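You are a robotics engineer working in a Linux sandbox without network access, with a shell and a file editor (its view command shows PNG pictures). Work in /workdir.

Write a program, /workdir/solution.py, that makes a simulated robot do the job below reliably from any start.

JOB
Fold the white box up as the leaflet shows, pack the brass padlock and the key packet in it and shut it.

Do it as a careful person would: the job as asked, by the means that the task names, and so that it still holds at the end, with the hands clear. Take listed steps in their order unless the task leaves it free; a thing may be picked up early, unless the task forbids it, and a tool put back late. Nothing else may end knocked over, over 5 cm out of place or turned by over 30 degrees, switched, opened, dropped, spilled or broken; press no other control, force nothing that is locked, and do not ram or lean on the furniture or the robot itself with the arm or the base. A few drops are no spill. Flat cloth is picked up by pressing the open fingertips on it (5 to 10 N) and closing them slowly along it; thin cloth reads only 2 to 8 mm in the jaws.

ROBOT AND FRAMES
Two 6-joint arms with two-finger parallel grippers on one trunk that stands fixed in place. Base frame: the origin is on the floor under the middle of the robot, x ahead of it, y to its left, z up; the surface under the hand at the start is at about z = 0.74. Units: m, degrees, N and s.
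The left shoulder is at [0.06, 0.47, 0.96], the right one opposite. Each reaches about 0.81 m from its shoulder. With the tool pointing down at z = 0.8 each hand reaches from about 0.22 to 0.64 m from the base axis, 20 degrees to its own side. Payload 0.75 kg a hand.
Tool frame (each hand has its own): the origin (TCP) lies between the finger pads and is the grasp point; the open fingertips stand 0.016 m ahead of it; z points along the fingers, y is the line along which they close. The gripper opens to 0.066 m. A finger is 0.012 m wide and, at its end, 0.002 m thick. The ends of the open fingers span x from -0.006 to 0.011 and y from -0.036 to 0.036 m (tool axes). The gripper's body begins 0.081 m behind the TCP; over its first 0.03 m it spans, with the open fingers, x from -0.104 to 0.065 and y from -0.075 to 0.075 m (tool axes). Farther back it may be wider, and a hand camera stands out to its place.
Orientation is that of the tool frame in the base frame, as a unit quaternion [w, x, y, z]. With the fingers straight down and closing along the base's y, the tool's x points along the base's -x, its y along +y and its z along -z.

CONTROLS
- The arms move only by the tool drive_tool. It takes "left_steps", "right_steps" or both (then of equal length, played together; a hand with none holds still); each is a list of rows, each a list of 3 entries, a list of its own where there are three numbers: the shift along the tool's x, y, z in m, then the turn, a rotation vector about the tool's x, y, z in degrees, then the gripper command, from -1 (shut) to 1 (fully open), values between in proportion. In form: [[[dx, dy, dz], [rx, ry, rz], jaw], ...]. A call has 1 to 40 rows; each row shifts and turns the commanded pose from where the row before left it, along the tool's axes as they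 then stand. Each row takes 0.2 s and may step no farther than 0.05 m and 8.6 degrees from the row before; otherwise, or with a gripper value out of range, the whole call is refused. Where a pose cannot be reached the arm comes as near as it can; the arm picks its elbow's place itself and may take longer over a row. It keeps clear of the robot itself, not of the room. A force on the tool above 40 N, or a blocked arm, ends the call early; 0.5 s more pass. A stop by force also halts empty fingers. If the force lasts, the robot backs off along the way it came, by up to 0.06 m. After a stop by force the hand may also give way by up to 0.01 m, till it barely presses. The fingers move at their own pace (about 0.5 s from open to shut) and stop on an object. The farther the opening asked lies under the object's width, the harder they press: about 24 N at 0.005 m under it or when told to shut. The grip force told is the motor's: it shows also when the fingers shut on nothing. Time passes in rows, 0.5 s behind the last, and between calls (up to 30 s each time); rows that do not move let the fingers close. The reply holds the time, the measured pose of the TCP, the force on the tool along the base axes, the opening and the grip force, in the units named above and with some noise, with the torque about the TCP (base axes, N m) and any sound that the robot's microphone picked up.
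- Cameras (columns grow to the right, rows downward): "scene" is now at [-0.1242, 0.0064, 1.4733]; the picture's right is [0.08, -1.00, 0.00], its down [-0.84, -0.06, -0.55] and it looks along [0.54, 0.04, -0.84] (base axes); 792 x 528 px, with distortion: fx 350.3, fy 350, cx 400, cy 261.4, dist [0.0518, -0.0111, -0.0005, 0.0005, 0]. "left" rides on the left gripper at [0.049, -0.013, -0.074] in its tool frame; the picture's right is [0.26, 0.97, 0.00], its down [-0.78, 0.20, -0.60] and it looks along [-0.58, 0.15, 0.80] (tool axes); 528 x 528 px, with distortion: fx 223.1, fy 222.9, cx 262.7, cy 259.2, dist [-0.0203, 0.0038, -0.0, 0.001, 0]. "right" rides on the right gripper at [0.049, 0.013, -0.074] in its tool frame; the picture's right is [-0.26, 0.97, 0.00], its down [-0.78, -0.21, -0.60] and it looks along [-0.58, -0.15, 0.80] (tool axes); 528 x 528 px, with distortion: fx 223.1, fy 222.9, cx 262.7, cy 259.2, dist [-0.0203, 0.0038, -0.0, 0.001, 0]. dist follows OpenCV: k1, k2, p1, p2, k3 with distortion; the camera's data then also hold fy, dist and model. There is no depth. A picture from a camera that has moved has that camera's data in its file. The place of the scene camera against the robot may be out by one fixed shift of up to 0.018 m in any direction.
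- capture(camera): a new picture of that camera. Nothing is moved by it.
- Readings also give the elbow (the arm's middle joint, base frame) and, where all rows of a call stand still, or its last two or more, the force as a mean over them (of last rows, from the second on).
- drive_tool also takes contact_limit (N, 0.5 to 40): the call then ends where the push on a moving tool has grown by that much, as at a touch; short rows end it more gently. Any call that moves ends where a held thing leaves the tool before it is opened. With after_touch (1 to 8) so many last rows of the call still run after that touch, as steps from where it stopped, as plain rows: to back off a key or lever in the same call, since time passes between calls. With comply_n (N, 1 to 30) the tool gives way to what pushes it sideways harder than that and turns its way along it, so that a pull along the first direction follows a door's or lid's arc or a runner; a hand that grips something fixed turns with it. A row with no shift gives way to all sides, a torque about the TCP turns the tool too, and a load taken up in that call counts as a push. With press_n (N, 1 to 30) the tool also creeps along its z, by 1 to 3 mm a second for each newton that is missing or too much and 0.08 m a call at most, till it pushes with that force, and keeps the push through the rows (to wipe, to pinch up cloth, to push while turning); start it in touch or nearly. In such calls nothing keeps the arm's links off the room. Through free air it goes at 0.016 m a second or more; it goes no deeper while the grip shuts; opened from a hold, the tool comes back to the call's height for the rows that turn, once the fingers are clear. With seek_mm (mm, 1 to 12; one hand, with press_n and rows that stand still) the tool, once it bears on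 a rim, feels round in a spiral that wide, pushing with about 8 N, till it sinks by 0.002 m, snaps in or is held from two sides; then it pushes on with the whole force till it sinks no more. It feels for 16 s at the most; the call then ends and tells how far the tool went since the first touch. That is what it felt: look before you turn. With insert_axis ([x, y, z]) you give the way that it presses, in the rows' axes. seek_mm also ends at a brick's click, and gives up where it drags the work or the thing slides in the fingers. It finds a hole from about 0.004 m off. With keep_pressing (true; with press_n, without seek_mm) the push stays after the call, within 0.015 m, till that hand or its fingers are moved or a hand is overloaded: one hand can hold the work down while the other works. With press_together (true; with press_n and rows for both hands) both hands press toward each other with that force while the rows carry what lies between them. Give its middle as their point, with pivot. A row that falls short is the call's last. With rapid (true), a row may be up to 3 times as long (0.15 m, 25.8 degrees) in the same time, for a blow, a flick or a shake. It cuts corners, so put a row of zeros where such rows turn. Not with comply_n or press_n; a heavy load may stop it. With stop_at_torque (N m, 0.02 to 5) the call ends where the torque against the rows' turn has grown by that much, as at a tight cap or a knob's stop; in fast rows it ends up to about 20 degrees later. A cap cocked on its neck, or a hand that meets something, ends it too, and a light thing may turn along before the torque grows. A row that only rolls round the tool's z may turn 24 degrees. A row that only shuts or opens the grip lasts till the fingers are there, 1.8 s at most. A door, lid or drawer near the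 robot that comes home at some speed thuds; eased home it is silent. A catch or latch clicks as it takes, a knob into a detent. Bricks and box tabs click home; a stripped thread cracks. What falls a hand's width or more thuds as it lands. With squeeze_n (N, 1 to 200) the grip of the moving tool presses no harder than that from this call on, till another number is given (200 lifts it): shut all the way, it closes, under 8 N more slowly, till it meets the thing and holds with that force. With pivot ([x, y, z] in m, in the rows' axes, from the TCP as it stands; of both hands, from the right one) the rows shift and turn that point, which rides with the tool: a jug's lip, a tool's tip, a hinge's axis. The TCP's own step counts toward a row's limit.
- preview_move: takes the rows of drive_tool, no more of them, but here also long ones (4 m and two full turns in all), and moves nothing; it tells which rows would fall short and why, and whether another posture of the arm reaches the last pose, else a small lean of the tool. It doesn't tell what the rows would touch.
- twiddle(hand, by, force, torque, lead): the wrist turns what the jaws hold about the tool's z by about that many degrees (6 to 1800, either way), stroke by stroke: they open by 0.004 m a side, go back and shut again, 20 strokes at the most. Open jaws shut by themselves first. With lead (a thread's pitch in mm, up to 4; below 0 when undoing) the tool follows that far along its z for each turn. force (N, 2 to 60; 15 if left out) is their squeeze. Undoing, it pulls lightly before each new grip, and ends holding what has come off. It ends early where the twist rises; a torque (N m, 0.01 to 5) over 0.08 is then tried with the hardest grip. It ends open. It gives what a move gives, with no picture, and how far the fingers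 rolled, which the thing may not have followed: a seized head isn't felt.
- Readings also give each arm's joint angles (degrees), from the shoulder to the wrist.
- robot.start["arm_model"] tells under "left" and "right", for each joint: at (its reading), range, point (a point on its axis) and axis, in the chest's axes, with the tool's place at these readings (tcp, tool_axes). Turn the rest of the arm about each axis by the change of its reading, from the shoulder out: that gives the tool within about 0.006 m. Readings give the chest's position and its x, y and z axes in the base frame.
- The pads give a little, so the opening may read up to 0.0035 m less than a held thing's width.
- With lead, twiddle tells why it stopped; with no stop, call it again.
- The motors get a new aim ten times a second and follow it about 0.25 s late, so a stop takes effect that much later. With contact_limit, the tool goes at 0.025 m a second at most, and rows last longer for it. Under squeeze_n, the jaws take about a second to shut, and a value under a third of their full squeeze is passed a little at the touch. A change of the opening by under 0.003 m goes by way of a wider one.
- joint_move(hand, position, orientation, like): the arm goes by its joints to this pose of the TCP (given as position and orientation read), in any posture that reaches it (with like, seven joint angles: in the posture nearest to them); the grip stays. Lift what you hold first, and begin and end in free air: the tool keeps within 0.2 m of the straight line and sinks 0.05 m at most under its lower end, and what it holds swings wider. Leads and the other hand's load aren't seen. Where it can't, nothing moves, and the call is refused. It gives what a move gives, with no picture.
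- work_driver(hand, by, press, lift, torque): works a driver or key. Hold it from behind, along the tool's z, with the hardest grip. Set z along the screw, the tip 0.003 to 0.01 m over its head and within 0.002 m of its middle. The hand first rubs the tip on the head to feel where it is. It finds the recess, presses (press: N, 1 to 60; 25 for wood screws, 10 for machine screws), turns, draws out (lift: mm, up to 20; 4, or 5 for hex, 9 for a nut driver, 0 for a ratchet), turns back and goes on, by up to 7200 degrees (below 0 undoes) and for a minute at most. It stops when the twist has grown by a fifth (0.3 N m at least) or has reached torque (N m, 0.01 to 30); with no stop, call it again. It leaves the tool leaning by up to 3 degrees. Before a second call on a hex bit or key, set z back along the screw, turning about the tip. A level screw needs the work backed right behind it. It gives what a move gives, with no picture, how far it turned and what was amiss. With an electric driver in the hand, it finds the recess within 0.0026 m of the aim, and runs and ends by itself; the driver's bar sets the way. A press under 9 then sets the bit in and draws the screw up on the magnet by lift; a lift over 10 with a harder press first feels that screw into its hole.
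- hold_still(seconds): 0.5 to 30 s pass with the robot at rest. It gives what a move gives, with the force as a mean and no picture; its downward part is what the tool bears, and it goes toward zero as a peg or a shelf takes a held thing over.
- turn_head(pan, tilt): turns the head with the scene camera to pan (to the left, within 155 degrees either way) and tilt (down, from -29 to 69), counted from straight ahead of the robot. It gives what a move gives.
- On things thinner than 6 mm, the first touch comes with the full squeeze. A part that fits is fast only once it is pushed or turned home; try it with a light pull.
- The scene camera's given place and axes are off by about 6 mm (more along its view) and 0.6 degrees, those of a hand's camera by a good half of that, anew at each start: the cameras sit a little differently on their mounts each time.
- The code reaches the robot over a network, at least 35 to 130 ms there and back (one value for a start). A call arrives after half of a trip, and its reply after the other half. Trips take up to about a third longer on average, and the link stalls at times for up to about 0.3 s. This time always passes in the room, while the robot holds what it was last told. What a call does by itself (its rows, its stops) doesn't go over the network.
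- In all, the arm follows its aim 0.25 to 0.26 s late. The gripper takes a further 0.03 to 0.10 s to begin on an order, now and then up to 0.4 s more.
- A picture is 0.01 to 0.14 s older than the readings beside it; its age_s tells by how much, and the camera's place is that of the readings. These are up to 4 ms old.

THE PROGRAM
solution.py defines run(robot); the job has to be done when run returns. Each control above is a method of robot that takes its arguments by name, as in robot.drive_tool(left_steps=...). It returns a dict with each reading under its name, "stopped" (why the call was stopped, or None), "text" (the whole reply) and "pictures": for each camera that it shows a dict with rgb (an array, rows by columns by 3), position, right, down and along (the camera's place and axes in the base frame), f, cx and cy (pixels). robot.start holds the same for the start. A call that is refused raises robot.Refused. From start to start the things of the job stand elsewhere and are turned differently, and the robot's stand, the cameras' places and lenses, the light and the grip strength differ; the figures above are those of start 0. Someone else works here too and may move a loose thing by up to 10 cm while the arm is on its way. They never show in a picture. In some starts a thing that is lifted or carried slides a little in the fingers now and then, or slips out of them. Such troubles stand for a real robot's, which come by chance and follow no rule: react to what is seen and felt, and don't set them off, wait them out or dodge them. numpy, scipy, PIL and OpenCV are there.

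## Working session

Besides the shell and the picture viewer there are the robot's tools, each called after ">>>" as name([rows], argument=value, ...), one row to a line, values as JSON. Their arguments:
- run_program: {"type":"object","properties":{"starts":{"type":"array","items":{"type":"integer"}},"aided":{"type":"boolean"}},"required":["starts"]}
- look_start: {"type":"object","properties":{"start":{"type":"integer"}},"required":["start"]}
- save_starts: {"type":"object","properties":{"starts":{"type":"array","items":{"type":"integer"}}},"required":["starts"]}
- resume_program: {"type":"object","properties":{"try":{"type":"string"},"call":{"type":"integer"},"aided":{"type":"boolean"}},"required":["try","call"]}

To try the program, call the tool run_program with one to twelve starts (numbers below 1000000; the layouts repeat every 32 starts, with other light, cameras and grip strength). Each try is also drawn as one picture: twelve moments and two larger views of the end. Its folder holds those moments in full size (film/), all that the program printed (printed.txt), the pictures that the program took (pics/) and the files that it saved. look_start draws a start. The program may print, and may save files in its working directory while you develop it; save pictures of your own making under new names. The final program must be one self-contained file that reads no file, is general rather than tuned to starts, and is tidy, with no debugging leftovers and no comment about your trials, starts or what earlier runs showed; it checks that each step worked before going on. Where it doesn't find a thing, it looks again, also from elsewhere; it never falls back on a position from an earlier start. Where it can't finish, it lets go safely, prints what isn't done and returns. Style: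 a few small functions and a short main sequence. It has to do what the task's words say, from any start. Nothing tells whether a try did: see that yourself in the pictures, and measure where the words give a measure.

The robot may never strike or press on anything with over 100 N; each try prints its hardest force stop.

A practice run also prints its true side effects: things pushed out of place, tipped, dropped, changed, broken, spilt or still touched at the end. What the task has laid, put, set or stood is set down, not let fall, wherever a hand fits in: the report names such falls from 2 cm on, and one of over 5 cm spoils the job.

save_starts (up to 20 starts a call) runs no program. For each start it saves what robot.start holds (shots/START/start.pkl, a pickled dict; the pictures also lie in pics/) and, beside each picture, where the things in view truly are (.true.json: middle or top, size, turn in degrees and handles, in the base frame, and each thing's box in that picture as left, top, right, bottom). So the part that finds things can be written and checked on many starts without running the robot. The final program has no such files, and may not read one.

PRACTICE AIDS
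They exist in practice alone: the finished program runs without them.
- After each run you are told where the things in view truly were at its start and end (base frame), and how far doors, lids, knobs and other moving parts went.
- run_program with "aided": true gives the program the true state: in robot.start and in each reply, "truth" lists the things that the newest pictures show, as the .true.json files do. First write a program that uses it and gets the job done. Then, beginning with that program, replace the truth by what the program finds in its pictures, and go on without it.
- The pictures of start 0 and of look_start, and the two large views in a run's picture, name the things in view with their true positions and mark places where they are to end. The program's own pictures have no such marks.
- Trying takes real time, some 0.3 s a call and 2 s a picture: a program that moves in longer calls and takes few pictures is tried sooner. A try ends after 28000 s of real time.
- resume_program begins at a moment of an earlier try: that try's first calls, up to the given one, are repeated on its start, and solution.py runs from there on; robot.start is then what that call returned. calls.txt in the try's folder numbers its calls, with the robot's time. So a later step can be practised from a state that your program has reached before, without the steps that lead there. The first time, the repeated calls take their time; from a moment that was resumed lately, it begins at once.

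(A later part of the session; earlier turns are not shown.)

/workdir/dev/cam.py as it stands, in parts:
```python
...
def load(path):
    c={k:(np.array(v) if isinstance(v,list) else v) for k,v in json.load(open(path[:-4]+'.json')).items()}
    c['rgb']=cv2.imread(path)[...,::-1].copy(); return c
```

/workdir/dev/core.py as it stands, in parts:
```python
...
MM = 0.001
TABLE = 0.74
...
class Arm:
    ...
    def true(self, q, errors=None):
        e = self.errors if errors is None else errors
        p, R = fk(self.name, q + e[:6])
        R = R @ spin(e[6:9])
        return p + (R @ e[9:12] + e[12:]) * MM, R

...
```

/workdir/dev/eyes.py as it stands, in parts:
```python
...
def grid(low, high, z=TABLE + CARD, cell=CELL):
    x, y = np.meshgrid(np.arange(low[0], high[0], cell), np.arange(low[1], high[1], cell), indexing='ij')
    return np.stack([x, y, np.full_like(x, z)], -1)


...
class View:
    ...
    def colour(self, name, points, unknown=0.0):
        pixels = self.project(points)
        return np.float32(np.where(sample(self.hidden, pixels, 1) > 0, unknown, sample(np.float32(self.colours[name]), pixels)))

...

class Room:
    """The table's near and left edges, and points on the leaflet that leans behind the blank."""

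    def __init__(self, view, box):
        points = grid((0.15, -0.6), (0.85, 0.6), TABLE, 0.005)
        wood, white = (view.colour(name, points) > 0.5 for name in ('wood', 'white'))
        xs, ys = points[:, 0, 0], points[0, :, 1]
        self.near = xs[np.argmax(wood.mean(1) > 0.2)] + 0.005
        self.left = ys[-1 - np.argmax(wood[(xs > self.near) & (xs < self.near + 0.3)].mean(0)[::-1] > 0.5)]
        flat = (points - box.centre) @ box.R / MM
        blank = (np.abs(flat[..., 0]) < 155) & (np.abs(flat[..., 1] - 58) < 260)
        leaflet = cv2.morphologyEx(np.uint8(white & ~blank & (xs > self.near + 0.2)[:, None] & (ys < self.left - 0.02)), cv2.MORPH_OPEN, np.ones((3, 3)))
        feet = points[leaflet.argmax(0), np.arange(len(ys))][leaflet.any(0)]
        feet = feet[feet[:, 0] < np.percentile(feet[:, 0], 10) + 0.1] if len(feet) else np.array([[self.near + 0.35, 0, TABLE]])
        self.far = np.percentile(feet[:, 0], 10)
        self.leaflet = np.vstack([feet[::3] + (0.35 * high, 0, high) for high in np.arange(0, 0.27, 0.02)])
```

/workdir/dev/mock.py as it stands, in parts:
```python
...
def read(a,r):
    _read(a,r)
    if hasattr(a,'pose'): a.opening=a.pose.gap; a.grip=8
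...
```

```bash
cd /workdir && cat dev/dbg.py dev/calib.py; for f in h1 h5 h6; do echo "#### $f"; cat dev/$f.py; done; echo '### vis0'; cat dev/vis0.py; echo '### mock'; cat dev/mock.py
```

```text
import pickle
np.set_printoptions(suppress=True, linewidth=200)
SHORT = {'white box ' + k: v for k, v in {'right side': 'R', 'left side': 'L', 'right front ear': 'rf', 'left front ear': 'lf', 'right back ear': 'rb', 'left back ear': 'lb', 'front wall': 'F', 'wall top': 'T', 'inner wall': 'I', 'back wall': 'B', 'lid': 'lid', 'right lid wing': 'rw', 'left lid wing': 'lw', 'lid flap': 'flap'}.items()}
TR, LOG = {}, []
class Spy:
    def __init__(s, robot): s.robot = robot; s.start = robot.start; s.Refused = robot.Refused; s.note(robot.start)
    def note(s, r):
        for t in r.get('truth', []): TR[SHORT.get(t['name'], t['name'])] = t
        TR['t'] = r.get('t', TR.get('t'))
    def __getattr__(s, k):
        def call(**kw):
            r = getattr(s.robot, k)(**kw); s.note(r); s.last = r
            ex = [l for l in r['text'].split('\n') if l and not l.startswith(('t:', 'left_', 'right_', 'chest', 'head pan', 'left joints', 'right joints', 'stops so far'))]
            if ex and k != 'capture': print('  !', r['t'], ' | '.join(ex)[:170])
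            return r
        return call
def angles(keys=None): return ' '.join('%s=%.0f' % (k, TR[k]['now']) for k in (keys or SHORT.values()) if k in TR and (keys or abs(TR[k]['now']) > 1))
def where(): b = TR['white box']; return 't%.0f box %.0f %.0f %.0f %s t%s' % (TR['t'], b['centre'][0] * 1000, b['centre'][1] * 1000, b['centre'][2] * 1000, b['yaw'], b['tilt'])
def state(a):
    m = a.measured(); return '%s e%s r%s F%s g%.1f/%.0f' % (a.name[0], ((m.tip - a.pose.tip) * 1000).round().astype(int), (a.pose.R @ turn_between(a.pose.R, m.R)).round().astype(int), a.force.round().astype(int), a.opening * 1000, a.grip)
def true_box():
    b = TR['white box']; Rb = rot(Z, b['yaw']); c = np.array([b['centre'][0], b['centre'][1], TABLE])
    return c, Rb
def which(robot):
    return {-10.2: 1, 25.3: 23, 18.9: 27}[min((-10.2, 25.3, 18.9), key=lambda v: abs(v - robot.start['head pan, tilt'][0]))]
def parked(a): s = 1 if a.name == 'left' else -1; return Pose([0.33, 0.4 * s, 0.95], frame(-Z, rot(Z, -15 * s) @ Y), OPEN)
def begin(robot, home=True):
    robot = Spy(robot); L, R = Arm(robot, 'left'), Arm(robot, 'right')
    L.other, R.other = R, L
    for a in (L, R):
        a.errors = np.array(CAL[which(robot), a.name]); a.take_measured()
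        if home: a.home(parked(a))
    robot.capture(camera='scene')
    return robot, L, R

VERBOSE, SEEN = [True], {}
def show(t, arm, key=None):
    if key is None and VERBOSE[0]: key = [k for k in SHORT.values() if k in TR and abs(TR[k]['now'] - SEEN.get(k, 0)) > 1.5]; SEEN.update({k: TR[k]['now'] for k in key}); key = key or ['F']
    if not VERBOSE[0]: return
    w = where(); print(' ', t, w if w.split()[2:] != SEEN.get('w') else '', angles(key), state(arm)); SEEN['w'] = w.split()[2:]
KEYS = dict(R=('side', 1), L=('side', -1), rf=('ear', 1, -1), lf=('ear', -1, -1), rb=('ear', 1, 1), lb=('ear', -1, 1), F='front', T='top', I='inner', B='back', lid='lid', flap='flap', rw=('wing', 1), lw=('wing', -1))
def see(robot):
    return Box(TR['white box']['centre'], TR['white box']['yaw'], {v: TR[k]['now'] for k, v in KEYS.items() if k in TR})
PLAN, DATA = [], []
def viewing(a, box):
    s = a.outward[1]
    return Pose([box.centre[0] - 0.03, box.centre[1] + (0.31 if s < 0 and box.bends.get('back', 0) + box.bends.get('lid', 0) > 20 else 0.17) * s, 0.89], leaning(5, 90 * s, 180 if s < 0 else 0), OPEN)
def look(robot, L, R, tag='', shots=True):
    box = see(robot)
    travel(*((a, viewing(a, box)) for a in (L, R)))
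    for a in (L, R):
        if a.adrift: a.home(a.pose)
    if shots:
        pics = {c: robot.capture(camera=c)['pictures'][c] for c in ('left', 'right', 'scene')}
        DATA.append(dict(tag=tag, pics=pics, q={a.name: a.read_q for a in (L, R)}, read={a.name: a.read_pose for a in (L, R)}, opening={a.name: a.opening for a in (L, R)}, truth=dict(TR)))
    print(tag, where(), angles(), ' '.join(PLAN)); PLAN.clear()
    return see(robot)
def run(robot):
    try: main(robot)
    except Trouble as e: print('TROUBLE', e, where(), angles(), ' '.join(PLAN))
    finally:
        if DATA: pickle.dump(DATA, open('data.pkl', 'wb'))
def resume(robot):
    robot, L, R = begin(robot, False)
    for a in (L, R): a.home(a.pose.shifted(Z * 0.01))
    return robot, L, R
def attempt(L, R, f, *a, **k):
    try: f(*a, **k); return True
    except Trouble as e:
        print('TROUBLE', f.__name__, e, where(), angles()); regain((L, R)); return False
def move(robot, L, name, off, goal, high=0.03, up=0, rims=None, yaw=0):
    t = TR[name]
    a, b = easiest(L, ([a, b] for a, f, l in grasps(t['centre'], t['yaw'] + off) for b, f2, l2 in grasps(goal, yaw) if l == l2), rims=rims)
    travel((L, a))
    b = b.shifted(Z * up)
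    L.go(*[a.but(gap=0.04, bite=0.04)] * 3, squeeze_n=200)
    L.go(a.but(gap=0.04, bite=0.04).shifted(Z * high), b.but(gap=0.04, bite=0.04).shifted(Z * high), b.but(gap=0.04, bite=0.04))
    L.go(b.but(gap=0.054), b.but(gap=0.054), b.but(gap=0.054).shifted(Z * 0.07))
BRIEF = []
def moved():
    key = [k for k in SHORT.values() if k in TR and abs(TR[k]['now'] - SEEN.get(k, 0)) > 1.5]; SEEN.update({k: TR[k]['now'] for k in key})
    return angles(key) if key else '-'
CAL={(1, 'right'): [-1.217, -0.36, 0.136, 4.171, -1.234, 0.696, 0.025, -0.503, 0.696, -0.078, 0.079, -0.396, -4.247, -3.9, -1.274], (1, 'left'): [0.708, 0.071, 0.209, -2.061, 2.185, -1.392, -0.196, 0.138, -1.392, -0.326, -0.122, 0.427, 7.474, 0.942, 1.815], (23, 'right'): [-0.786, -0.497, 0.307, 3.245, -2.949, 1.822, 0.086, -0.11, 1.822, -0.143, 0.14, 0.179, -8.451, -4.278, -0.625], (23, 'left'): [-0.69, -0.328, 0.475, 1.194, -2.766, -1.416, -0.134, -0.212, -1.416, -0.509, 0.158, 0.052, -5.945, 1.186, 1.095], (27, 'right'): [0.865, 0.045, -0.027, -2.334, -1.004, 0.362, 0.053, -0.096, 0.362, -0.071, 0.158, 0.283, -2.46, -0.013, -0.909], (27, 'left'): [0.584, -0.128, -0.213, -2.409, 2.965, 0.852, -0.372, -0.291, 0.853, -0.66, 0.117, 0.495, 9.49, 1.977, -0.25]}
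#### h1
def main(robot):
    robot, L, R = begin(robot)
    S = which(robot)
    for n, off, g in (('brass padlock', 0, (0.46, 0.27)), ('key packet', 90, (0.33, 0.27))):
        move(robot, L, n, off, g)
    box = look(robot, L, R, 'flat')
    attempt(L, R, raise_side, R, box, 1)
    box = look(robot, L, R, 'R')
    if TR['R']['now'] < 50 and TR['t']: return
    slide(R, box, 1, Box([0.385, -0.025], 180))
    box = look(robot, L, R, 'slid', False)
    attempt(L, R, raise_side, R, box, -1)
    box = look(robot, L, R, 'L')
    if TR['L']['now'] < 50 and TR['t']: return
    VERBOSE[0] = False
    for side in (1, -1):
        for arm, end in ((R, 1), (L, -1)):
            attempt(L, R, fold_ear, arm, see(robot), side, end, {1: 17, 23: 19, 27: 15}[S])
        box = look(robot, L, R, 'ears')
    VERBOSE[0] = True
    attempt(L, R, crease_inner, L, box)
    attempt(L, R, roll_in, L, see(robot))
    box = look(robot, L, R, 'front')
#### h5
def main(robot):
    robot, L, R = resume(robot)
    box = see(robot)
    slide(L, box, 1, Box([0.415, 0.08], 180))
    box = look(robot, L, R, 'slid')
    crease_wing(R, box, 1)
    box = look(robot, L, R, 'rw')
    crease_wing(R, box, -1)
    box = look(robot, L, R, 'lw')
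    crease_flap(R, box)
    box = look(robot, L, R, 'flap')
    raise_lid(R, box)
    box = look(robot, L, R, 'lid')
#### h6
def main(robot):
    robot, L, R = resume(robot)
    box = see(robot)
    slide(L, box, 1, Box([0.39, 0.03], 180))
    box = look(robot, L, R, "slid", False)
    raise_lid(R, box)
    box = look(robot, L, R, 'lid')
    for n, off, x in (('brass padlock', 0, -32), ('key packet', 90, 32)):
        move(robot, L, n, off, box(x, 0), 0.075, 0.003, box.rims(), box.yaw)
    box = look(robot, L, R, 'packed')
    shut_lid(R, box)
    box = look(robot, L, R, 'shut')
    robot.hold_still(seconds=10)
    box = look(robot, L, R, 'later')
### vis0
from scipy.optimize import least_squares
from scipy.ndimage import map_coordinates, gaussian_filter
def lens(c, V):
    x, y = V[..., 0] / V[..., 2], V[..., 1] / V[..., 2]; k1, k2, p1, p2, k3 = c['dist']; r = x * x + y * y; f = 1 + k1 * r + k2 * r * r + k3 * r ** 3
    return np.stack([c['f'] * (x * f + 2 * p1 * x * y + p2 * (r + 2 * x * x)) + c['cx'], c['fy'] * (y * f + p1 * (r + 2 * y * y) + 2 * p2 * x * y) + c['cy']], -1)
def at(im, q): return map_coordinates(im, [q[..., 1], q[..., 0]], order=1, mode='nearest')
def rv2R(v): return Rot.from_rotvec(v).as_matrix()
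MOUNT = {n: (np.array([0.0485, s * 0.013, -0.074]), np.array([[-s * 0.2562, 0.9666, 0], [-0.7759, -s * 0.2055, -0.5964], [-0.5763, -s * 0.153, 0.8027]]).T) for n, s in (('left', -1), ('right', 1))}
def finger_edges(gap):
    P, T = [], []
    for s in (1, -1):
        A, B = np.array([-1.2, gap * 500, 16.1]), np.array([8.9, gap * 500 + 0.2, 16.5])
        for a, b, n in ((A + 25 * np.array([-.352, .093, -1]), A, 12), (A, B, 8), (B, B + 20 * np.array([.215, .379, -1]), 12)):
            t = np.linspace(.15, .85, n)[:, None]; P.append((a + (b - a) * t) * [1, s, 1]); T.append(np.tile((b - a) * [s, 1, s], (n, 1)))
    return np.vstack(P) / 1000, np.vstack(T) / 1e6
def find_mount(name, pics, gap):
    p0, Rc = MOUNT[name]; P, T = finger_edges(gap); x = np.zeros(3); c = pics[0]
    lin = gaussian_filter(np.mean([c['rgb'].astype(float).mean(2) for c in pics], 0), 0.7)
    for rg in (22, 16, 12, 8, 5, 3, 3):
        uv = lens(c, (P - p0 - x) @ Rc); t = lens(c, (P + T - p0 - x) @ Rc) - uv; n = np.c_[-t[:, 1], t[:, 0]]; n /= np.linalg.norm(n, axis=1)[:, None]
        if at(lin, uv + 22 * n).mean() < at(lin, uv - 22 * n).mean(): n = -n
        s = np.arange(-rg, rg + .1, 0.25); q = uv[:, None] + s[None, :, None] * n[:, None]
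        gr = (at(lin, q + 0.5 * n[:, None]) - at(lin, q - 0.5 * n[:, None])); e = q[np.arange(len(q)), gr.argmax(1)]; ok = gr.max(1) > 6
        r = least_squares(lambda x: np.r_[((lens(c, (P - p0 - x) @ Rc) - e) * n).sum(1) * ok, x / 0.01], x, loss='cauchy', f_scale=max(.5, rg / 5)); x = r.x
    return p0 + x, np.median(abs(r.fun))
OUTLINE = [[(0, -182.6), (28, -182.6)], [(32, -185.7), (63, -185.7)], [(67, -182.6), (82.5, -182.6)], [(82.5, -182.6), (84.6, -131.5)],
 [(89.5, -127.8), (128, -127.8), (137.6, -107.5), (137.6, -70)], [(139.5, -68), (139.5, 68)], [(137.6, 70), (137.6, 107.5), (128, 127.8), (89.5, 127.8)],
 [(90, 132.5), (99, 138), (108, 148), (117, 161.5), (126.6, 180), (126.6, 232.7), (84, 249.6)], [(77, 259), (65.5, 301.6), (0, 301.6)], [(65, -67), (31, -67)], [(31, -63), (65, -63)]]
def outline(step=4):
    P, N = [], []
    for ch in OUTLINE:
        for a, b in zip(ch, ch[1:]):
            a, b = np.array(a, float), np.array(b, float); L = np.linalg.norm(b - a); d = (b - a) / L; n = np.array([d[1], -d[0]])
            if a[1] in (-67, -63): n = -n if False else n
            for t in np.linspace(2, L - 2, max(2, int(L / step))):
                for s in (1, -1): P.append(np.r_[(a + d * t) * [s, 1], 3]); N.append(np.r_[n * [s, 1], 0])
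    return np.array(P) / 1000, np.array(N)
def flat_edges(c, pos, Rc, W, NW, rg):
    if 'lin' not in c:
        c['lin'] = gaussian_filter(c['rgb'][..., 2].astype(float), 0.7); mx = c['rgb'].max(2)
        c['dark'] = cv2.dilate(cv2.morphologyEx((mx < 0.38 * np.percentile(mx, 90)).astype(np.uint8), cv2.MORPH_OPEN, np.ones((7, 7))), np.ones((9, 9))).astype(float)
    pr = lambda P: lens(c, (P - pos) @ Rc)
    uv = pr(W); t = pr(W + np.cross(NW, Z) * 1e-4) - uv; n = np.c_[t[:, 1], -t[:, 0]]; n *= np.sign(((pr(W + NW * 1e-4) - uv) * n).sum(1))[:, None]; n /= np.linalg.norm(n, axis=1)[:, None] + 1e-12
    s = np.arange(-rg, rg + .1, 0.25); q = uv[:, None] + s[None, :, None] * n[:, None]
    gr = at(c['lin'], q - 0.5 * n[:, None]) - at(c['lin'], q + 0.5 * n[:, None]); k = gr.argmax(1); e = q[np.arange(len(q)), k]
    V = (W - pos) @ Rc
    ok = (gr.max(1) > 10) & (at(c['dark'], e) == 0) & (uv > 4).all(1) & (uv[:, 0] < c['rgb'].shape[1] - 5) & (uv[:, 1] < c['rgb'].shape[0] - 5) & (V[:, 2] > 0.03) & (np.hypot(V[:, 0], V[:, 1]) < 1.7 * V[:, 2]) & (k > 0) & (k < len(s) - 1)
    return ok, e, n
### mock
import sys, pickle, json, os, copy
import numpy as np
S=int(sys.argv[1]); G={}
exec(open('/workdir/solution.py').read(),G)
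from scipy.spatial.transform import Rotation as Rot
q2R=lambda q:Rot.from_quat(np.roll(q,-1)).as_matrix()
class Robot:
    class Refused(Exception): pass
    def __init__(s):
        s.t0=0; s.start=pickle.load(open(f'/workdir/shots/{S}/start.pkl','rb')); s.start['truth']=json.load(open(f'/workdir/shots/{S}/pics/000_scene.true.json'))['things']
        s.st={k:v for k,v in s.start.items() if k!='pictures'}; s.st['text']=''; s.st['stopped']=None; s.q={}; s.n=0; s.lo={}; s.hi={}
        s.P={n:(np.array(s.st[n+'_position']),q2R(s.st[n+'_orientation'])) for n in('left','right')}
    def drive_tool(s,**kw):
        for n in('left','right'):
            p,R=s.P[n]
            for d,w,j in kw.get(n+'_steps',[]):
                assert np.linalg.norm(d)<=0.05*(3 if kw.get('rapid') else 1) and np.linalg.norm(w)<=8.6*(3 if kw.get('rapid') else 1) and abs(j)<=1,(d,w,j)
                p=p+R@d; R=R@Rot.from_rotvec(w,degrees=True).as_matrix(); s.n+=1
                q=s.q[n]=G['ik'](n,p,R); s.st[n+'_opening']=(j+1)*0.033
                s.lo[n]=np.minimum(s.lo.get(n,q),q); s.hi[n]=np.maximum(s.hi.get(n,q),q)
                s.st[n+'_joint angles']=np.insert(q*(np.array([-1,1,1,-1,1,-1]) if n=='left' else 1),2,0).tolist()
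            s.P[n]=p,R; s.st[n+'_position']=p.tolist(); s.st[n+'_orientation']=np.roll(Rot.from_matrix(R).as_quat(),1).tolist()
        return dict(s.st)
    def joint_move(s,hand,position,orientation,like=None):
        s.P[hand]=np.array(position),q2R(orientation); s.q[hand]=G['ik'](hand,*s.P[hand])
        return s.drive_tool(**{hand+'_steps':[[[0,0,0],[0,0,0],s.st[hand+'_opening']/0.0331-1]]})
    def capture(s,camera,**k): return dict(text='',truth=s.st['truth'],pictures={camera:s.start['pictures'][camera]})
    def hold_still(s,**kw): return dict(s.st)
    def turn_head(s,**kw): return dict(s.st)
_read=G['Arm'].read
def read(a,r):
    _read(a,r)
    if hasattr(a,'pose'): a.opening=a.pose.gap; a.grip=8
G['Arm'].read=read
def setnow(**k):
    for t in r.st['truth']:
        if G['SHORT'].get(t['name']) in k: t['now']=k[G['SHORT'][t['name']]]
def wrap(name,after):
    f=G.get(name)
    def g(*a,**k):
        o=f(*a,**k); after(*a); return o
    if f: G[name]=g
def slid(arms,box,side,goal):
    for t in r.st['truth']:
        if t['name']=='white box': t['centre']=list(goal.centre); t['yaw']=goal.yaw
wrap("slide",slid); wrap("raise_side",lambda a,b,s:setnow(**{"R" if s>0 else "L":88})); wrap("fold_ear",lambda a,b,s,e,*k:setnow(**{("r" if s>0 else "l")+("b" if e>0 else "f"):88}))
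G['Across'].tip=lambda s,a:(a.pose.tip-s.place)@s.plane*1000
os.chdir('/workdir/tmp'); r=Robot()
if os.environ.get('STATE'):
    tr=pickle.load(open('/workdir/runs/'+os.environ['STATE']+'/data.pkl','rb'))[-1]['truth']; r.st['truth'][:]=[v for v in tr.values() if isinstance(v,dict)]
wrap('crease_wing',lambda a,b,s,*k:setnow(**{'rw' if s>0 else 'lw':93})); wrap('crease_flap',lambda *k:setnow(flap=60)); wrap('raise_lid',lambda *k:setnow(B=42,lid=5))
import io,contextlib
with contextlib.redirect_stdout(io.StringIO()) if len(sys.argv)<3 else contextlib.nullcontext(): G['run'](r)
print('ok rows',r.n); [print(n,r.lo[n].round(),r.hi[n].round()) for n in r.lo]
```

```bash
cd /workdir && cat tmp/v2.py; echo ------; cat tmp/v1.py; echo ------; cat tmp/cal3.py; echo -----; cat dev/mont.py; ls runs | tail -40; ls shots/0 shots/0/pics
```

```text
import pickle,json,time,sys
for f in ('core','box','eyes','ops'): exec(open(f'dev/{f}.py').read())
np.set_printoptions(suppress=True,linewidth=200,precision=1)
out={}
for s in range(32):
    st=pickle.load(open(f'shots/{s}/start.pkl','rb')); T={t['name']:t for c in ('left','right','scene') for t in json.load(open(f'shots/{s}/pics/000_{c}.true.json'))['things']}
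    v=View(st['pictures']['scene']); sup,box=find_blank(v)
    b=T['white box']; tb=Box(b['centre'],b['yaw']); dy=(box.yaw-b['yaw']+180)%360-180; d=(box.centre-tb.centre)[:2]*1000
    v=v.nudged(np.r_[-d,0,0,0,0]); x=fit(lambda x:(tb,[v.nudged(x)]),(15,15,15,1,1,1),(8,5,3,2,2)); v=v.nudged(x); r=Room(v,tb)
    out[s]=dict(box=(b['centre'],b['yaw']),room=vars(r),T=T)
    feet=r.leaflet[r.leaflet[:,2]<TABLE+.001]
    print('%2d sup %.2f d%s %.0f | box %.0f %.0f %.0f | near %.0f far %.0f left %.0f feet y %.0f..%.0f x %.0f..%.0f'%(s,sup,d.round(),dy,*tb.centre[:2]*1000,tb.yaw%360,r.near*1e3,r.far*1e3,r.left*1e3,feet[0,1]*1e3,feet[-1,1]*1e3,feet[0,0]*1e3,feet[-1,0]*1e3),np.round(T['leaflet']['centre'][:2],2)*1000 if 'leaflet' in T else '',T.get('leaflet',{}).get('yaw'))
pickle.dump(out,open('tmp/rooms.pkl','wb'))
------
import pickle,json,time,sys
for f in ('core','box','eyes'): exec(open(f'dev/{f}.py').read())
np.set_printoptions(suppress=True,linewidth=200,precision=1)
print(len(EDGE_PANEL),EDGE_CREASE.sum())
tiles=[]
for s in range(32):
    st=pickle.load(open(f'shots/{s}/start.pkl','rb')); T={t['name']:t for t in json.load(open(f'shots/{s}/pics/000_scene.true.json'))['things']}
    t0=time.time(); v=View(st['pictures']['scene']); sc,p,yaw=v.search(card({}),(0.43,-0.08),np.array([0.2,0.26]),range(0,360,4)); t1=time.time()
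    b=T['white box']; tb=Box(b['centre'],b['yaw'])
    out='%2d %.2f d%s %.0f'%(s,sc,(p-tb.centre)[:2]*1000,(yaw-b['yaw']+180)%360-180)
    box=Box(p,yaw); x=fit(lambda x:(Box(p+[*x[:2]*MM,0],yaw+x[2]),[v]),(10,10,3),(4,3,2))
    box=Box(p+[*x[:2]*MM,0],yaw+x[2]); d=tb.centre-box.centre
    Rz=rot(Z,b['yaw']-box.yaw); v=v.moved(tb.centre+Rz@(v.place-box.centre),Rz@v.axes)
    x=fit(lambda x:(tb,[v.nudged(x)]),(15,15,15,1,1,1),(3,2,2)); v=v.nudged(x); w,sup=v.support(tb)
    out+=' sup %.2f/%d'%(sup.mean(),len(w))
    for n,shape,off,dy in (('brass padlock',padlock,0,-16),('key packet',packet,90,0)):
        sc,p,yaw=v.search(shape,(0.48,0.2),np.array([0.28,0.22]),range(0,360,10))
        if n in T: t=T[n]; c=t['centre']+rot(Z,t['yaw'])@Y*dy*MM; out+=' | %.2f %s %.0f'%(sc,((p-c)[:2]*1000).round(),(yaw-t['yaw']-off+90)%180-90)
    G=grid((0.1,-0.75),(0.9,0.55)); im=np.dstack([v.colour('white',G)*255,v.colour('wood',G)*130+v.colour('white',G)*255+v.colour('brass',G)*255,v.colour('blue',G)*255+v.colour('white',G)*255])
    tiles.append(cv2.resize(im[::-1,::-1].clip(0,255).astype(np.uint8),None,fx=.4,fy=.4,interpolation=cv2.INTER_AREA))
    print(out,'%.1fs'%(t1-t0))
cv2.imwrite('tmp/a.png',np.vstack([np.hstack(tiles[i:i+6]) for i in range(0,30,6)])[...,::-1])
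------
for f in ('lib0','kin','vis0'): exec(open(f'dev/{f}.py').read())
out=pickle.load(open('tmp/cal.pkl','rb'))
def model(name,q,v):
    p,R=fk(name,q+v[:6]); R=R@rv2R(np.radians(v[6:9])); return p+R@v[9:12]/1000+v[12:15]/1000,R
CAL={}
for (s,name),rows in out.items():
    rows=[r for r in rows if r['n']>120 and r['med']>0.1]
    for r in rows: r['qq']=ik(name,r['pm'],r['Rm'],r['q'])
    def fun(v):
        o=[]
        for r in rows:
            p,R=model(name,r['qq'],v); o+=[(p-r['p'])*1000,Rot.from_matrix(R@r['R'].T).as_rotvec()*200]
        return np.r_[np.concatenate(o),v*0.1]
    f=least_squares(fun,np.zeros(15),loss='soft_l1'); print(s,name,len(rows),f.x.round(1),np.sqrt((f.fun[:-15].reshape(-1,6)**2).mean(0)).round(2))
    key=tuple(pickle.load(open(f'shots/{s}/start.pkl','rb'))['head pan, tilt'])
    CAL[s,name]=f.x.round(3).tolist()
open('dev/calib.py','w').write('CAL='+repr(CAL)+'\n')
-----
import sys, cv2, numpy as np, glob
# usage: mont.py run cols scale n1 n2 ...   (hand pictures are turned upright)
run='runs/'+sys.argv[1] if '_' in sys.argv[1] else glob.glob(f'runs/{int(sys.argv[1]):03d}_*')[0]; cols=int(sys.argv[2]); sc=float(sys.argv[3])
fs=sorted(glob.glob(run+'/pics/*.png'),key=lambda f:(int(f.split('/')[-1].split('_')[0]),f))
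sel=sys.argv[4:]
if sel and sel[0]=='last': fs=fs[-int(sel[1]):]
elif sel and sel[0]=='from': fs=[f for f in fs if int(f.split('/')[-1].split('_')[0])>=int(sel[1])][:int(sel[2]) if len(sel)>2 else 99]
elif sel: fs=[f for f in fs if int(f.split('/')[-1].split('_')[0]) in map(int,sel)]
ims=[]
for f in fs:
    im=cv2.imread(f)
    if 'scene' in f: im=cv2.resize(im[110:374,264:528],(528,528),interpolation=cv2.INTER_CUBIC)
    else: im=cv2.rotate(im,cv2.ROTATE_180)
    im=cv2.resize(im,None,fx=sc,fy=sc,interpolation=cv2.INTER_AREA if sc<1 else cv2.INTER_CUBIC)
    cv2.putText(im,f.split('/')[-1][:-4],(3,15),0,0.5,(0,255,255),1); ims.append(im)
while len(ims)%cols: ims.append(ims[0]*0)
cv2.imwrite('tmp/a.png',np.vstack([np.hstack(ims[i:i+cols]) for i in range(0,len(ims),cols)]))
043_start1
044_start1
044_start27
045_start1
045_start27
046_start1
046_start27
047_start1
047_start23
047_start27
048_start1
048_start23
048_start27
049_start1
049_start23
049_start27
050_start1
050_start23
050_start27
051_start23
052_start23
053_start23
054_start23
055_start23
056_start23
057_start23
058_start23
059_start23
060_start23
061_start23
062_start23
063_start23
064_start23
065_start23
066_start23
067_start23
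068_start23
069_start23
070_start23
071_start23
shots/0:
pics
start.pkl

shots/0/pics:
000_left.json
000_left.png
000_left.true.json
000_right.json
000_right.png
000_right.true.json
000_scene.json
000_scene.png
000_scene.true.json
```

```bash
cd /workdir && cat > tmp/m.py <<'E'
import cv2,numpy as np,sys
ims=[cv2.resize(cv2.imread(f'shots/{s}/pics/000_scene.png'),None,fx=.6,fy=.6,interpolation=cv2.INTER_AREA) for s in map(int,sys.argv[1:])]
for im,s in zip(ims,sys.argv[1:]): cv2.putText(im,s,(3,18),0,.6,(0,255,255),2)
cv2.imwrite('tmp/a.png',np.vstack([np.hstack(ims[i:i+3]) for i in range(0,len(ims),3)]))
E
python3 tmp/m.py 0 3 6 8 10 15 18 28 30; python3 -c "
import json
for t in json.load(open('shots/0/pics/000_scene.true.json'))['things']:
    print({k:v for k,v in t.items() if k!='box'}) if not t['name'].startswith('white box ') else 0
"
```

```text
{'name': 'white box', 'centre': [0.467, -0.076, 0.741], 'size': [0.173, 0.143, 0.003], 'yaw': -168.0, 'tilt': 0, 'foot_top_z': [0.74, 0.743]}
{'name': 'brass padlock', 'centre': [0.394, 0.212, 0.748], 'size': [0.04, 0.064, 0.017], 'yaw': 123.0, 'tilt': 0, 'foot_top_z': [0.74, 0.757]}
{'name': 'key packet', 'centre': [0.564, 0.228, 0.748], 'size': [0.07, 0.044, 0.017], 'yaw': -92.0, 'tilt': 0, 'foot_top_z': [0.74, 0.757]}
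```

View /workdir/tmp/a.png

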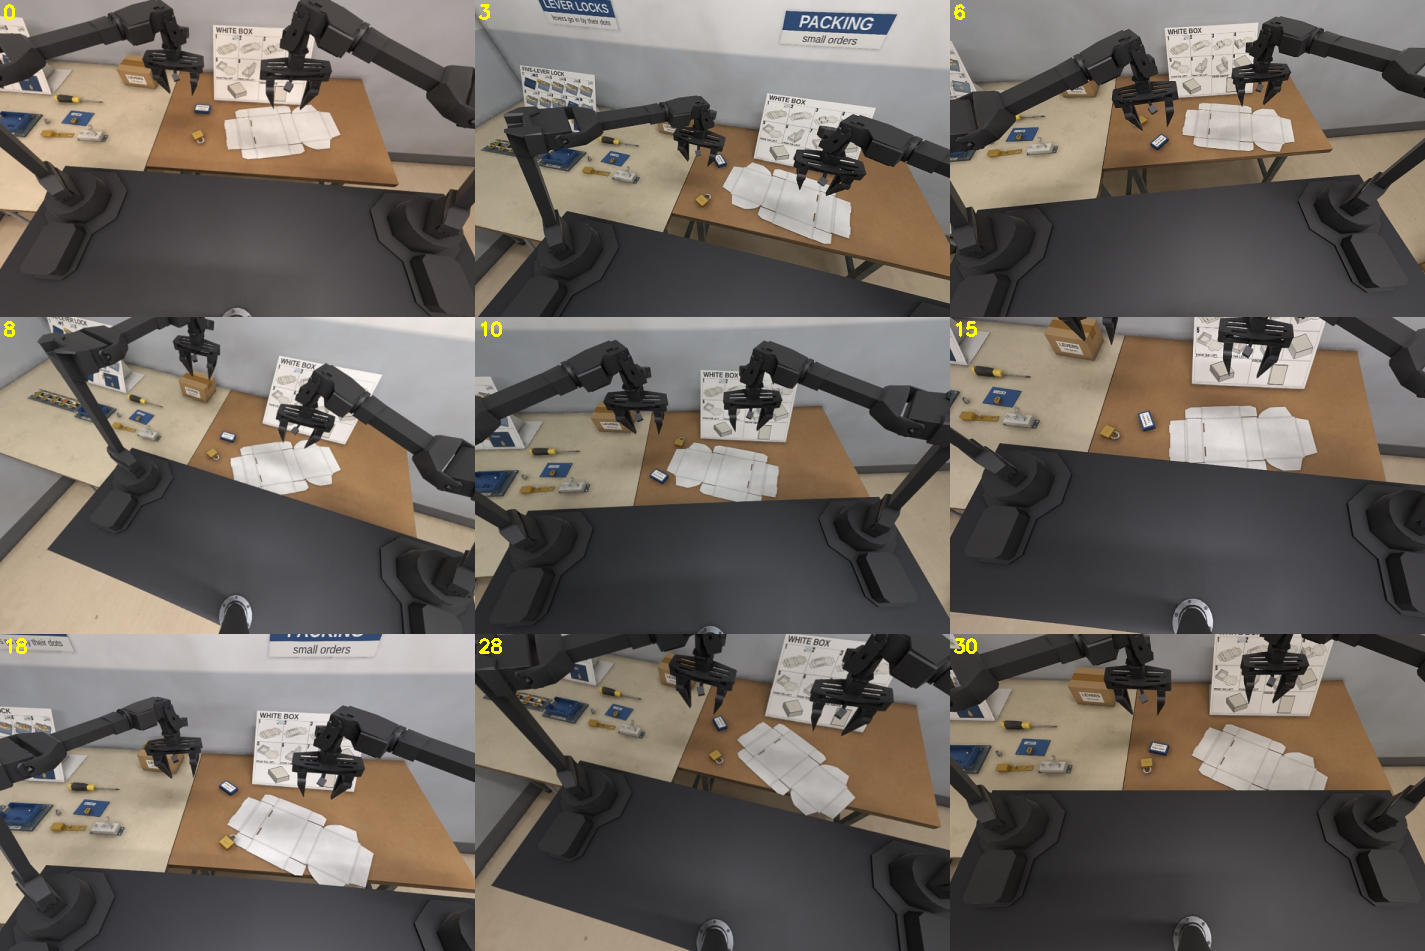

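```bash
cd /workdir && cat tmp/cal.py; python3 - <<'E'
import pickle,numpy as np
st=pickle.load(open('shots/1/start.pkl','rb'))
print({k:v for k,v in st['pictures']['left'].items() if k!='rgb'}); print(st['left_position'],st['left_orientation'],st['left_joint angles']); print(st.keys())
L=pickle.load(open('runs/013_start1/log.pkl','rb')); print(len(L),L[0].keys(),[l['cam'][0] for l in L]); print(L[1]['state'].keys())
E
cp dev/calib.py tmp/calib_keep.py; python3 tmp/cal3.py; cp tmp/calib_keep.py dev/calib.py
```

```text
for f in ('lib0','kin','vis0'): exec(open(f'dev/{f}.py').read())
import sys; sys.path.insert(0,'tmp'); from fit import boxpose
P,N=outline(); out={}
for s in (1,23,27):
    log=pickle.load(open(f'runs/013_start{s}/log.pkl','rb')); o,Rb=boxpose(log[0]['truth']); o[2]=0.74
    W=o+P@Rb.T; NW=N@Rb.T
    for name in ('right','left'):
        es=[e for e in log if e['cam']==name]
        m,q=find_mount(name,[e['pic'] for e in es],0.066); print(s,name,((m-MOUNT[name][0])*1000).round(1),round(q,2),[((find_mount(name,[e['pic']],0.066)[0]-m)*1000).round(1).tolist() for e in es[:3]])
        rows=[]
        for e in es:
            c=e['pic']; pos=c['position'].copy(); Rc=np.array([c['right'],c['down'],c['along']]).T
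            Rt=Rc@MOUNT[name][1].T; pt=pos-Rt@MOUNT[name][0]   # tool as the camera data tell it
            st=e['state']; pm=np.array(st[name+'_position']); Rm=q2R(st[name+'_orientation'])
            pos=pt+Rt@m; x=np.zeros(6)
            for rg in (25,18,12,8,5,3,3):
                ok,ed,n=flat_edges(c,pos+x[:3],rv2R(x[3:])@Rc,W,NW,rg)
                r=least_squares(lambda x: np.r_[((lens(c,(W[ok]-pos-x[:3])@rv2R(x[3:])@Rc)-ed[ok])*n[ok]).sum(1),x[:3]/0.02,x[3:]/0.1],x,loss='cauchy',f_scale=max(.5,rg/5)); x=r.x
            R2=rv2R(x[3:])@Rt; p2=pos+x[:3]-R2@m
            qm=np.delete(st[name+'_joint angles'],2)*(np.array([-1,1,1,-1,1,-1]) if name=='left' else 1)
            rows.append(dict(q=qm,p=p2,R=R2,pm=pm,Rm=Rm,pt=pt,Rt=Rt,lead=e['lead'],n=(abs(r.fun)<1).sum(),med=np.median(abs(r.fun)),cov=np.linalg.inv(r.jac.T@r.jac)))
        out[s,name]=rows
pickle.dump(out,open('tmp/cal.pkl','wb'))
for r in out[1,'right']:
    print(r['n'],round(r['med'],2),r['q'],(ik('right',r['p'],r['R'],r['q'])-r['q']).round(1),np.sign(r['lead']).astype(int),((r['p']-r['pm'])*1000).round(1),((r['pt']-r['pm'])*1000).round(1),((fk('right',r['q'])[0]-r['pm'])*1000).round(1))
{'position': array([0.3238, 0.1752, 1.0753]), 'right': array([-0.2541,  0.9671,  0.0123]), 'down': array([0.7835, 0.1983, 0.589 ]), 'along': array([ 0.5672,  0.1594, -0.808 ]), 'f': 223.1, 'cx': 262.7, 'cy': 259.2, 'fy': 222.9, 'dist': array([-0.0203,  0.0038, -0.    ,  0.001 ,  0.    ]), 'model': 'radial', 'age_s': 0.032}
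[0.3716, 0.1893, 1.0005] [-0.005, 0.001, 1.0, 0.004] [42.0, 12.8, 0.0, 84.6, 0.1, 83.4, 41.8]
dict_keys(['stopped', 'text', 't', 'left_position', 'left_orientation', 'left_contact_force', 'left_torque', 'left_opening', 'left_finger_force', 'left_joint angles', 'left_elbow', 'right_position', 'right_orientation', 'right_contact_force', 'right_torque', 'right_opening', 'right_finger_force', 'right_joint angles', 'right_elbow', 'chest position', 'chest axes', 'head pan, tilt', 'pictures', 'arm_model'])
45 dict_keys(['cam', 'pic', 'state', 'truth']) ['s', 'r', 'r', 'r', 'r', 'r', 'r', 'r', 'r', 'r', 'r', 'r', 'r', 'r', 'r', 'r', 'r', 'r', 'r', 'r', 'r', 'r', 'r', 'l', 'l', 'l', 'l', 'l', 'l', 'l', 'l', 'l', 'l', 'l', 'l', 'l', 'l', 'l', 'l', 'l', 'l', 'l', 'l', 'l', 'l']
dict_keys(['stopped', 'text', 't', 'left_position', 'left_orientation', 'left_contact_force', 'left_mean force', 'left_torque', 'left_opening', 'left_finger_force', 'left_joint angles', 'left_elbow', 'right_position', 'right_orientation', 'right_contact_force', 'right_mean force', 'right_torque', 'right_opening', 'right_finger_force', 'right_joint angles', 'right_elbow', "right joints allow a turn about the tool's z of", 'chest position', 'chest axes', 'head pan, tilt', 'truth'])
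1 right 20 [-1.2 -0.4  0.1  4.2 -1.2  0.7  0.  -0.5  0.7 -0.1  0.1 -0.4 -4.2 -3.9 -1.3] [0.65 0.41 0.5  0.34 0.51 0.51]
1 left 18 [ 0.7  0.1  0.2 -2.1  2.2 -1.4 -0.2  0.1 -1.4 -0.3 -0.1  0.4  7.5  0.9  1.8] [0.85 0.33 0.5  0.33 0.54 0.49]
23 right 21 [-0.8 -0.5  0.3  3.2 -2.9  1.8  0.1 -0.1  1.8 -0.1  0.1  0.2 -8.5 -4.3 -0.6] [0.67 0.4  0.46 0.28 0.48 0.38]
23 left 20 [-0.7 -0.3  0.5  1.2 -2.8 -1.4 -0.1 -0.2 -1.4 -0.5  0.2  0.1 -5.9  1.2  1.1] [0.75 0.3  0.49 0.39 0.47 0.5 ]
27 right 21 [ 0.9  0.  -0.  -2.3 -1.   0.4  0.1 -0.1  0.4 -0.1  0.2  0.3 -2.5 -0.  -0.9] [0.54 0.35 0.34 0.3  0.58 0.35]
27 left 20 [ 0.6 -0.1 -0.2 -2.4  3.   0.9 -0.4 -0.3  0.9 -0.7  0.1  0.5  9.5  2.  -0.2] [0.91 0.49 0.47 0.42 0.64 0.4 ]
```

```bash
cd /workdir && cat > tmp/t.py <<'E'
import pickle,json,time,sys,glob
for f in ('core','box','eyes'): exec(open(f'dev/{f}.py').read())
np.set_printoptions(suppress=True,linewidth=200,precision=2)
M={'left':[],'right':[]}
for s in range(32):
    st=pickle.load(open(f'shots/{s}/start.pkl','rb'))
    for n in M:
        R=Rotation.from_quat(np.roll(st[n+'_orientation'],-1)).as_matrix(); c=st['pictures'][n]; A=np.column_stack([c[k] for k in ('right','down','along')])
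        M[n].append(np.r_[R.T@(c['position']-st[n+'_position'])*1000,Rotation.from_matrix(R.T@A).as_rotvec(degrees=True)])
for n in M: print(n,np.mean(M[n],0),np.std(M[n],0))
for f in sorted(glob.glob('runs/0[67]*/data.pkl')):
  for d in pickle.load(open(f,'rb')):
    o=f[5:16]+' '+d['tag']
    for n in M:
        p,R=d['read'][n]; c=d['pics'][n]; A=np.column_stack([c[k] for k in ('right','down','along')])
        o+=' %s'%(np.r_[R.T@(c['position']-p)*1000,Rotation.from_matrix(R.T@A).as_rotvec(degrees=True)]-np.mean(M[n],0))
    print(o)
E
python3 tmp/t.py; ls runs/*/data.pkl
```

```text
left [ 48.41 -12.95 -74.51 -31.14 -23.96  72.43] [0.56 0.72 0.17 0.07 0.08 0.08]
right [ 48.62  13.07 -73.41 -25.62 -33.38 100.81] [0.61 0.57 0.24 0.07 0.07 0.07]
061_start23 front [ 0.97  0.05  0.2  -0.14 -0.15  0.01] [ 0.56  0.51 -0.2   0.02  0.02  0.01]
062_start23 front [ 0.97  0.25  0.13 -0.14 -0.18  0.01] [ 0.27  0.36 -0.33  0.03  0.08  0.01]
063_start23 front [ 1.01  0.33 -0.06 -0.09 -0.16  0.06] [0.25 0.57 0.   0.08 0.04 0.02]
064_start23 front [ 0.94  0.31  0.15 -0.02 -0.12  0.  ] [ 0.26  0.31 -0.02  0.01  0.03  0.05]
065_start23 slid [ 1.11  0.09 -0.18 -0.14 -0.13  0.03] [0.14 0.86 0.19 0.1  0.05 0.  ]
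066_start23 slid [ 1.02  0.3  -0.05 -0.09 -0.05  0.03] [0.19 0.74 0.07 0.11 0.03 0.01]
066_start23 rw [ 0.83  0.02 -0.25 -0.1  -0.14 -0.03] [0.14 0.56 0.01 0.07 0.07 0.03]
066_start23 lw [ 1.04  0.21 -0.18 -0.05 -0.14 -0.02] [ 0.57  0.73  0.08 -0.01 -0.04  0.07]
066_start23 flap [ 0.51  0.37  0.07  0.02 -0.09  0.09] [ 0.42  0.69  0.12 -0.01  0.05 -0.04]
066_start23 lid [ 0.95 -0.02 -0.25  0.03 -0.1  -0.04] [0.13 0.36 0.2  0.04 0.08 0.03]
069_start23 lid [ 1.03  0.52  0.13 -0.12 -0.19  0.04] [ 0.42  0.44  0.17 -0.03  0.06  0.11]
069_start23 packed [ 0.95  0.25 -0.02 -0.01 -0.1  -0.06] [ 0.36  0.39  0.15  0.04 -0.02 -0.06]
071_start23 lid [ 0.53  0.21  0.06 -0.02 -0.1   0.14] [ 0.08  0.12  0.   -0.07  0.1   0.09]
071_start23 packed [ 1.25  0.45 -0.01  0.01 -0.11 -0.  ] [ 0.44  0.62  0.26 -0.06  0.02 -0.  ]
071_start23 shut [ 0.9   0.12 -0.07 -0.1  -0.1   0.07] [0.25 0.86 0.2  0.06 0.03 0.1 ]
071_start23 later [ 1.09  0.45 -0.23 -0.07 -0.17  0.05] [ 0.58  0.58  0.14 -0.05  0.01  0.09]
runs/047_start1/data.pkl
runs/047_start23/data.pkl
runs/047_start27/data.pkl
runs/049_start1/data.pkl
runs/049_start23/data.pkl
runs/049_start27/data.pkl
runs/050_start1/data.pkl
runs/050_start23/data.pkl
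runs/050_start27/data.pkl
runs/051_start23/data.pkl
runs/052_start23/data.pkl
runs/053_start23/data.pkl
runs/054_start23/data.pkl
runs/055_start23/data.pkl
runs/057_start23/data.pkl
runs/058_start23/data.pkl
runs/061_start23/data.pkl
runs/062_start23/data.pkl
runs/063_start23/data.pkl
runs/064_start23/data.pkl
runs/065_start23/data.pkl
runs/066_start23/data.pkl
runs/069_start23/data.pkl
runs/071_start23/data.pkl
```

```bash
cd /workdir && python3 - <<'E'
import re
s=open('dev/eyes.py').read()
i=s.index('class Room:')
s=s[:i]+'''class Room:
    """The table's edges, and points on the leaflet that leans behind the blank."""

    def __init__(self, view, box):
        points = grid((0.15, -0.8), (0.85, 0.6), TABLE, 0.005)
        wood, white = (view.colour(name, points) > 0.5 for name in ('wood', 'white'))
        xs, ys = points[:, 0, 0], points[0, :, 1]
        self.near = xs[np.argmax(wood[:, ys > -0.6].mean(1) > 0.2)] + 0.005
        self.right, self.left = ys[np.flatnonzero(wood[(xs > self.near) & (xs < self.near + 0.35)].mean(0) > 0.3)[[0, -1]]]
        flat = (points - box.centre) @ box.R / MM
        blank = (np.abs(flat[..., 0]) < 150) & (np.abs(flat[..., 1] - 58) < 255)
        behind = (xs > self.near + 0.22)[:, None] & (ys < self.left - 0.05) & (ys > self.right + 0.1)
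        leaflet = cv2.morphologyEx(np.uint8(white & ~blank & behind), cv2.MORPH_OPEN, np.ones((5, 5)))
        _, labels, stats, _ = cv2.connectedComponentsWithStats(cv2.dilate(leaflet, np.ones((5, 5))))
        leaflet &= labels == np.argmax([0, *stats[1:, cv2.CC_STAT_AREA]])
        feet = points[leaflet.argmax(0), np.arange(len(ys))][leaflet.any(0)] if leaflet.any() else np.array([[0.85, 0, TABLE]])
        self.far = np.percentile(feet[:, 0], 10)
        feet = feet[feet[:, 0] < self.far + 0.1]
        self.leaflet = np.vstack([feet[::3] + (0.35 * high, 0, high) for high in np.arange(0, 0.27, 0.02)])
'''
open('dev/eyes.py','w').write(s)
E
python3 tmp/v2.py
```

```text
 0 sup 0.99 d[11.  7.] -0 | box 467 -76 192 | near 255 far 635 left 395 feet y -60..195 x 640..685  None
 1 sup 1.00 d[ 8. 12.] -0 | box 422 -65 173 | near 250 far 555 left 345 feet y -450..-210 x 645..585  None
 2 sup 0.99 d[15. 11.] -0 | box 469 -122 175 | near 250 far 635 left 245 feet y -475..-370 x 730..635  None
 3 sup 0.99 d[-5.  1.] 1 | box 465 -177 348 | near 300 far 660 left 295 feet y -160..20 x 745..670  None
 4 sup 0.97 d[-7. -2.] -0 | box 337 -123 205 | near 235 far 555 left 295 feet y -465..-25 x 640..560  None
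 5 sup 1.00 d[-7.  6.] -0 | box 430 -57 190 | near 255 far 635 left 245 feet y -160..50 x 635..635  None
 6 sup 1.00 d[ 4. 10.] 1 | box 529 -231 167 | near 340 far 740 left 295 feet y -325..-40 x 740..815  None
 7 sup 1.00 d[-0.  5.] -1 | box 469 -47 177 | near 250 far 635 left 395 feet y 40..190 x 635..655  None
 8 sup 0.99 d[-10.   6.] 0 | box 342 22 209 | near 240 far 595 left 395 feet y 60..150 x 595..675  None
 9 sup 1.00 d[-8.  5.] -0 | box 353 -215 170 | near 235 far 570 left 245 feet y -460..-10 x 650..570  None
10 sup 1.00 d[7. 7.] -0 | box 364 -126 343 | near 235 far 545 left 295 feet y -430..20 x 630..580  None
11 sup 1.00 d[ 2. 20.] -0 | box 397 -213 168 | near 255 far 610 left 245 feet y -520..-70 x 705..615  None
12 sup 1.00 d[-14.  11.] -1 | box 375 -117 193 | near 230 far 565 left 295 feet y -155..-35 x 620..565  None
13 sup 1.00 d[-2. 28.] -0 | box 446 -94 198 | near 300 far 690 left 345 feet y -395..-290 x 775..690  None
14 sup 1.00 d[-6. 19.] 1 | box 384 -144 186 | near 255 far 615 left 295 feet y -180..120 x 635..645  None
15 sup 1.00 d[ 4. -1.] 1 | box 327 -49 188 | near 240 far 565 left 395 feet y -360..90 x 655..615  None
16 sup 0.99 d[-7. -1.] 0 | box 379 -54 176 | near 230 far 575 left 395 feet y -90..135 x 580..590  None
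17 sup 0.99 d[ 9. 16.] 0 | box 418 -183 177 | near 300 far 665 left 345 feet y -230..25 x 680..720  None
18 sup 1.00 d[ 12. -12.] -0 | box 413 -80 154 | near 255 far 640 left 295 feet y -150..30 x 640..645  None
19 sup 0.85 d[-15.   3.] -1 | box 340 -151 187 | near 235 far 590 left 295 feet y -420..30 x 665..595  None
20 sup 1.00 d[-4. -9.] 0 | box 399 23 164 | near 255 far 615 left 445 feet y 110..230 x 615..710  None
21 sup 1.00 d[ 9. 12.] -0 | box 421 -107 168 | near 240 far 586 left 345 feet y -85..95 x 585..600  None
22 sup 1.00 d[12. 14.] -0 | box 371 -63 179 | near 235 far 570 left 345 feet y -80..145 x 585..570  None
23 sup 1.00 d[-7. -4.] -1 | box 424 -49 187 | near 255 far 625 left 395 feet y -15..150 x 625..650  None
24 sup 1.00 d[-7. -4.] -0 | box 402 -167 194 | near 255 far 570 left 245 feet y -440..55 x 655..560  None
25 sup 0.99 d[15.  2.] 0 | box 483 -154 171 | near 290 far 680 left 295 feet y -235..-10 x 770..685  None
26 sup 0.99 d[-1. 14.] -0 | box 427 -89 155 | near 300 far 665 left 345 feet y -50..40 x 670..665  None
27 sup 0.99 d[18. 10.] 0 | box 407 -38 192 | near 255 far 640 left 295 feet y -75..45 x 640..640  None
28 sup 0.99 d[-15.  -4.] -0 | box 458 -101 145 | near 300 far 670 left 295 feet y -195..0 x 670..690  None
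29 sup 0.97 d[-3. -2.] -1 | box 309 -32 171 | near 235 far 615 left 395 feet y 10..85 x 705..610  None
30 sup 1.00 d[10. -5.] 0 | box 362 -201 152 | near 240 far 585 left 245 feet y -550..-85 x 680..590  None
31 sup 0.99 d[6. 3.] -1 | box 387 4 163 | near 230 far 585 left 295 feet y -350..-170 x 670..585  None
```

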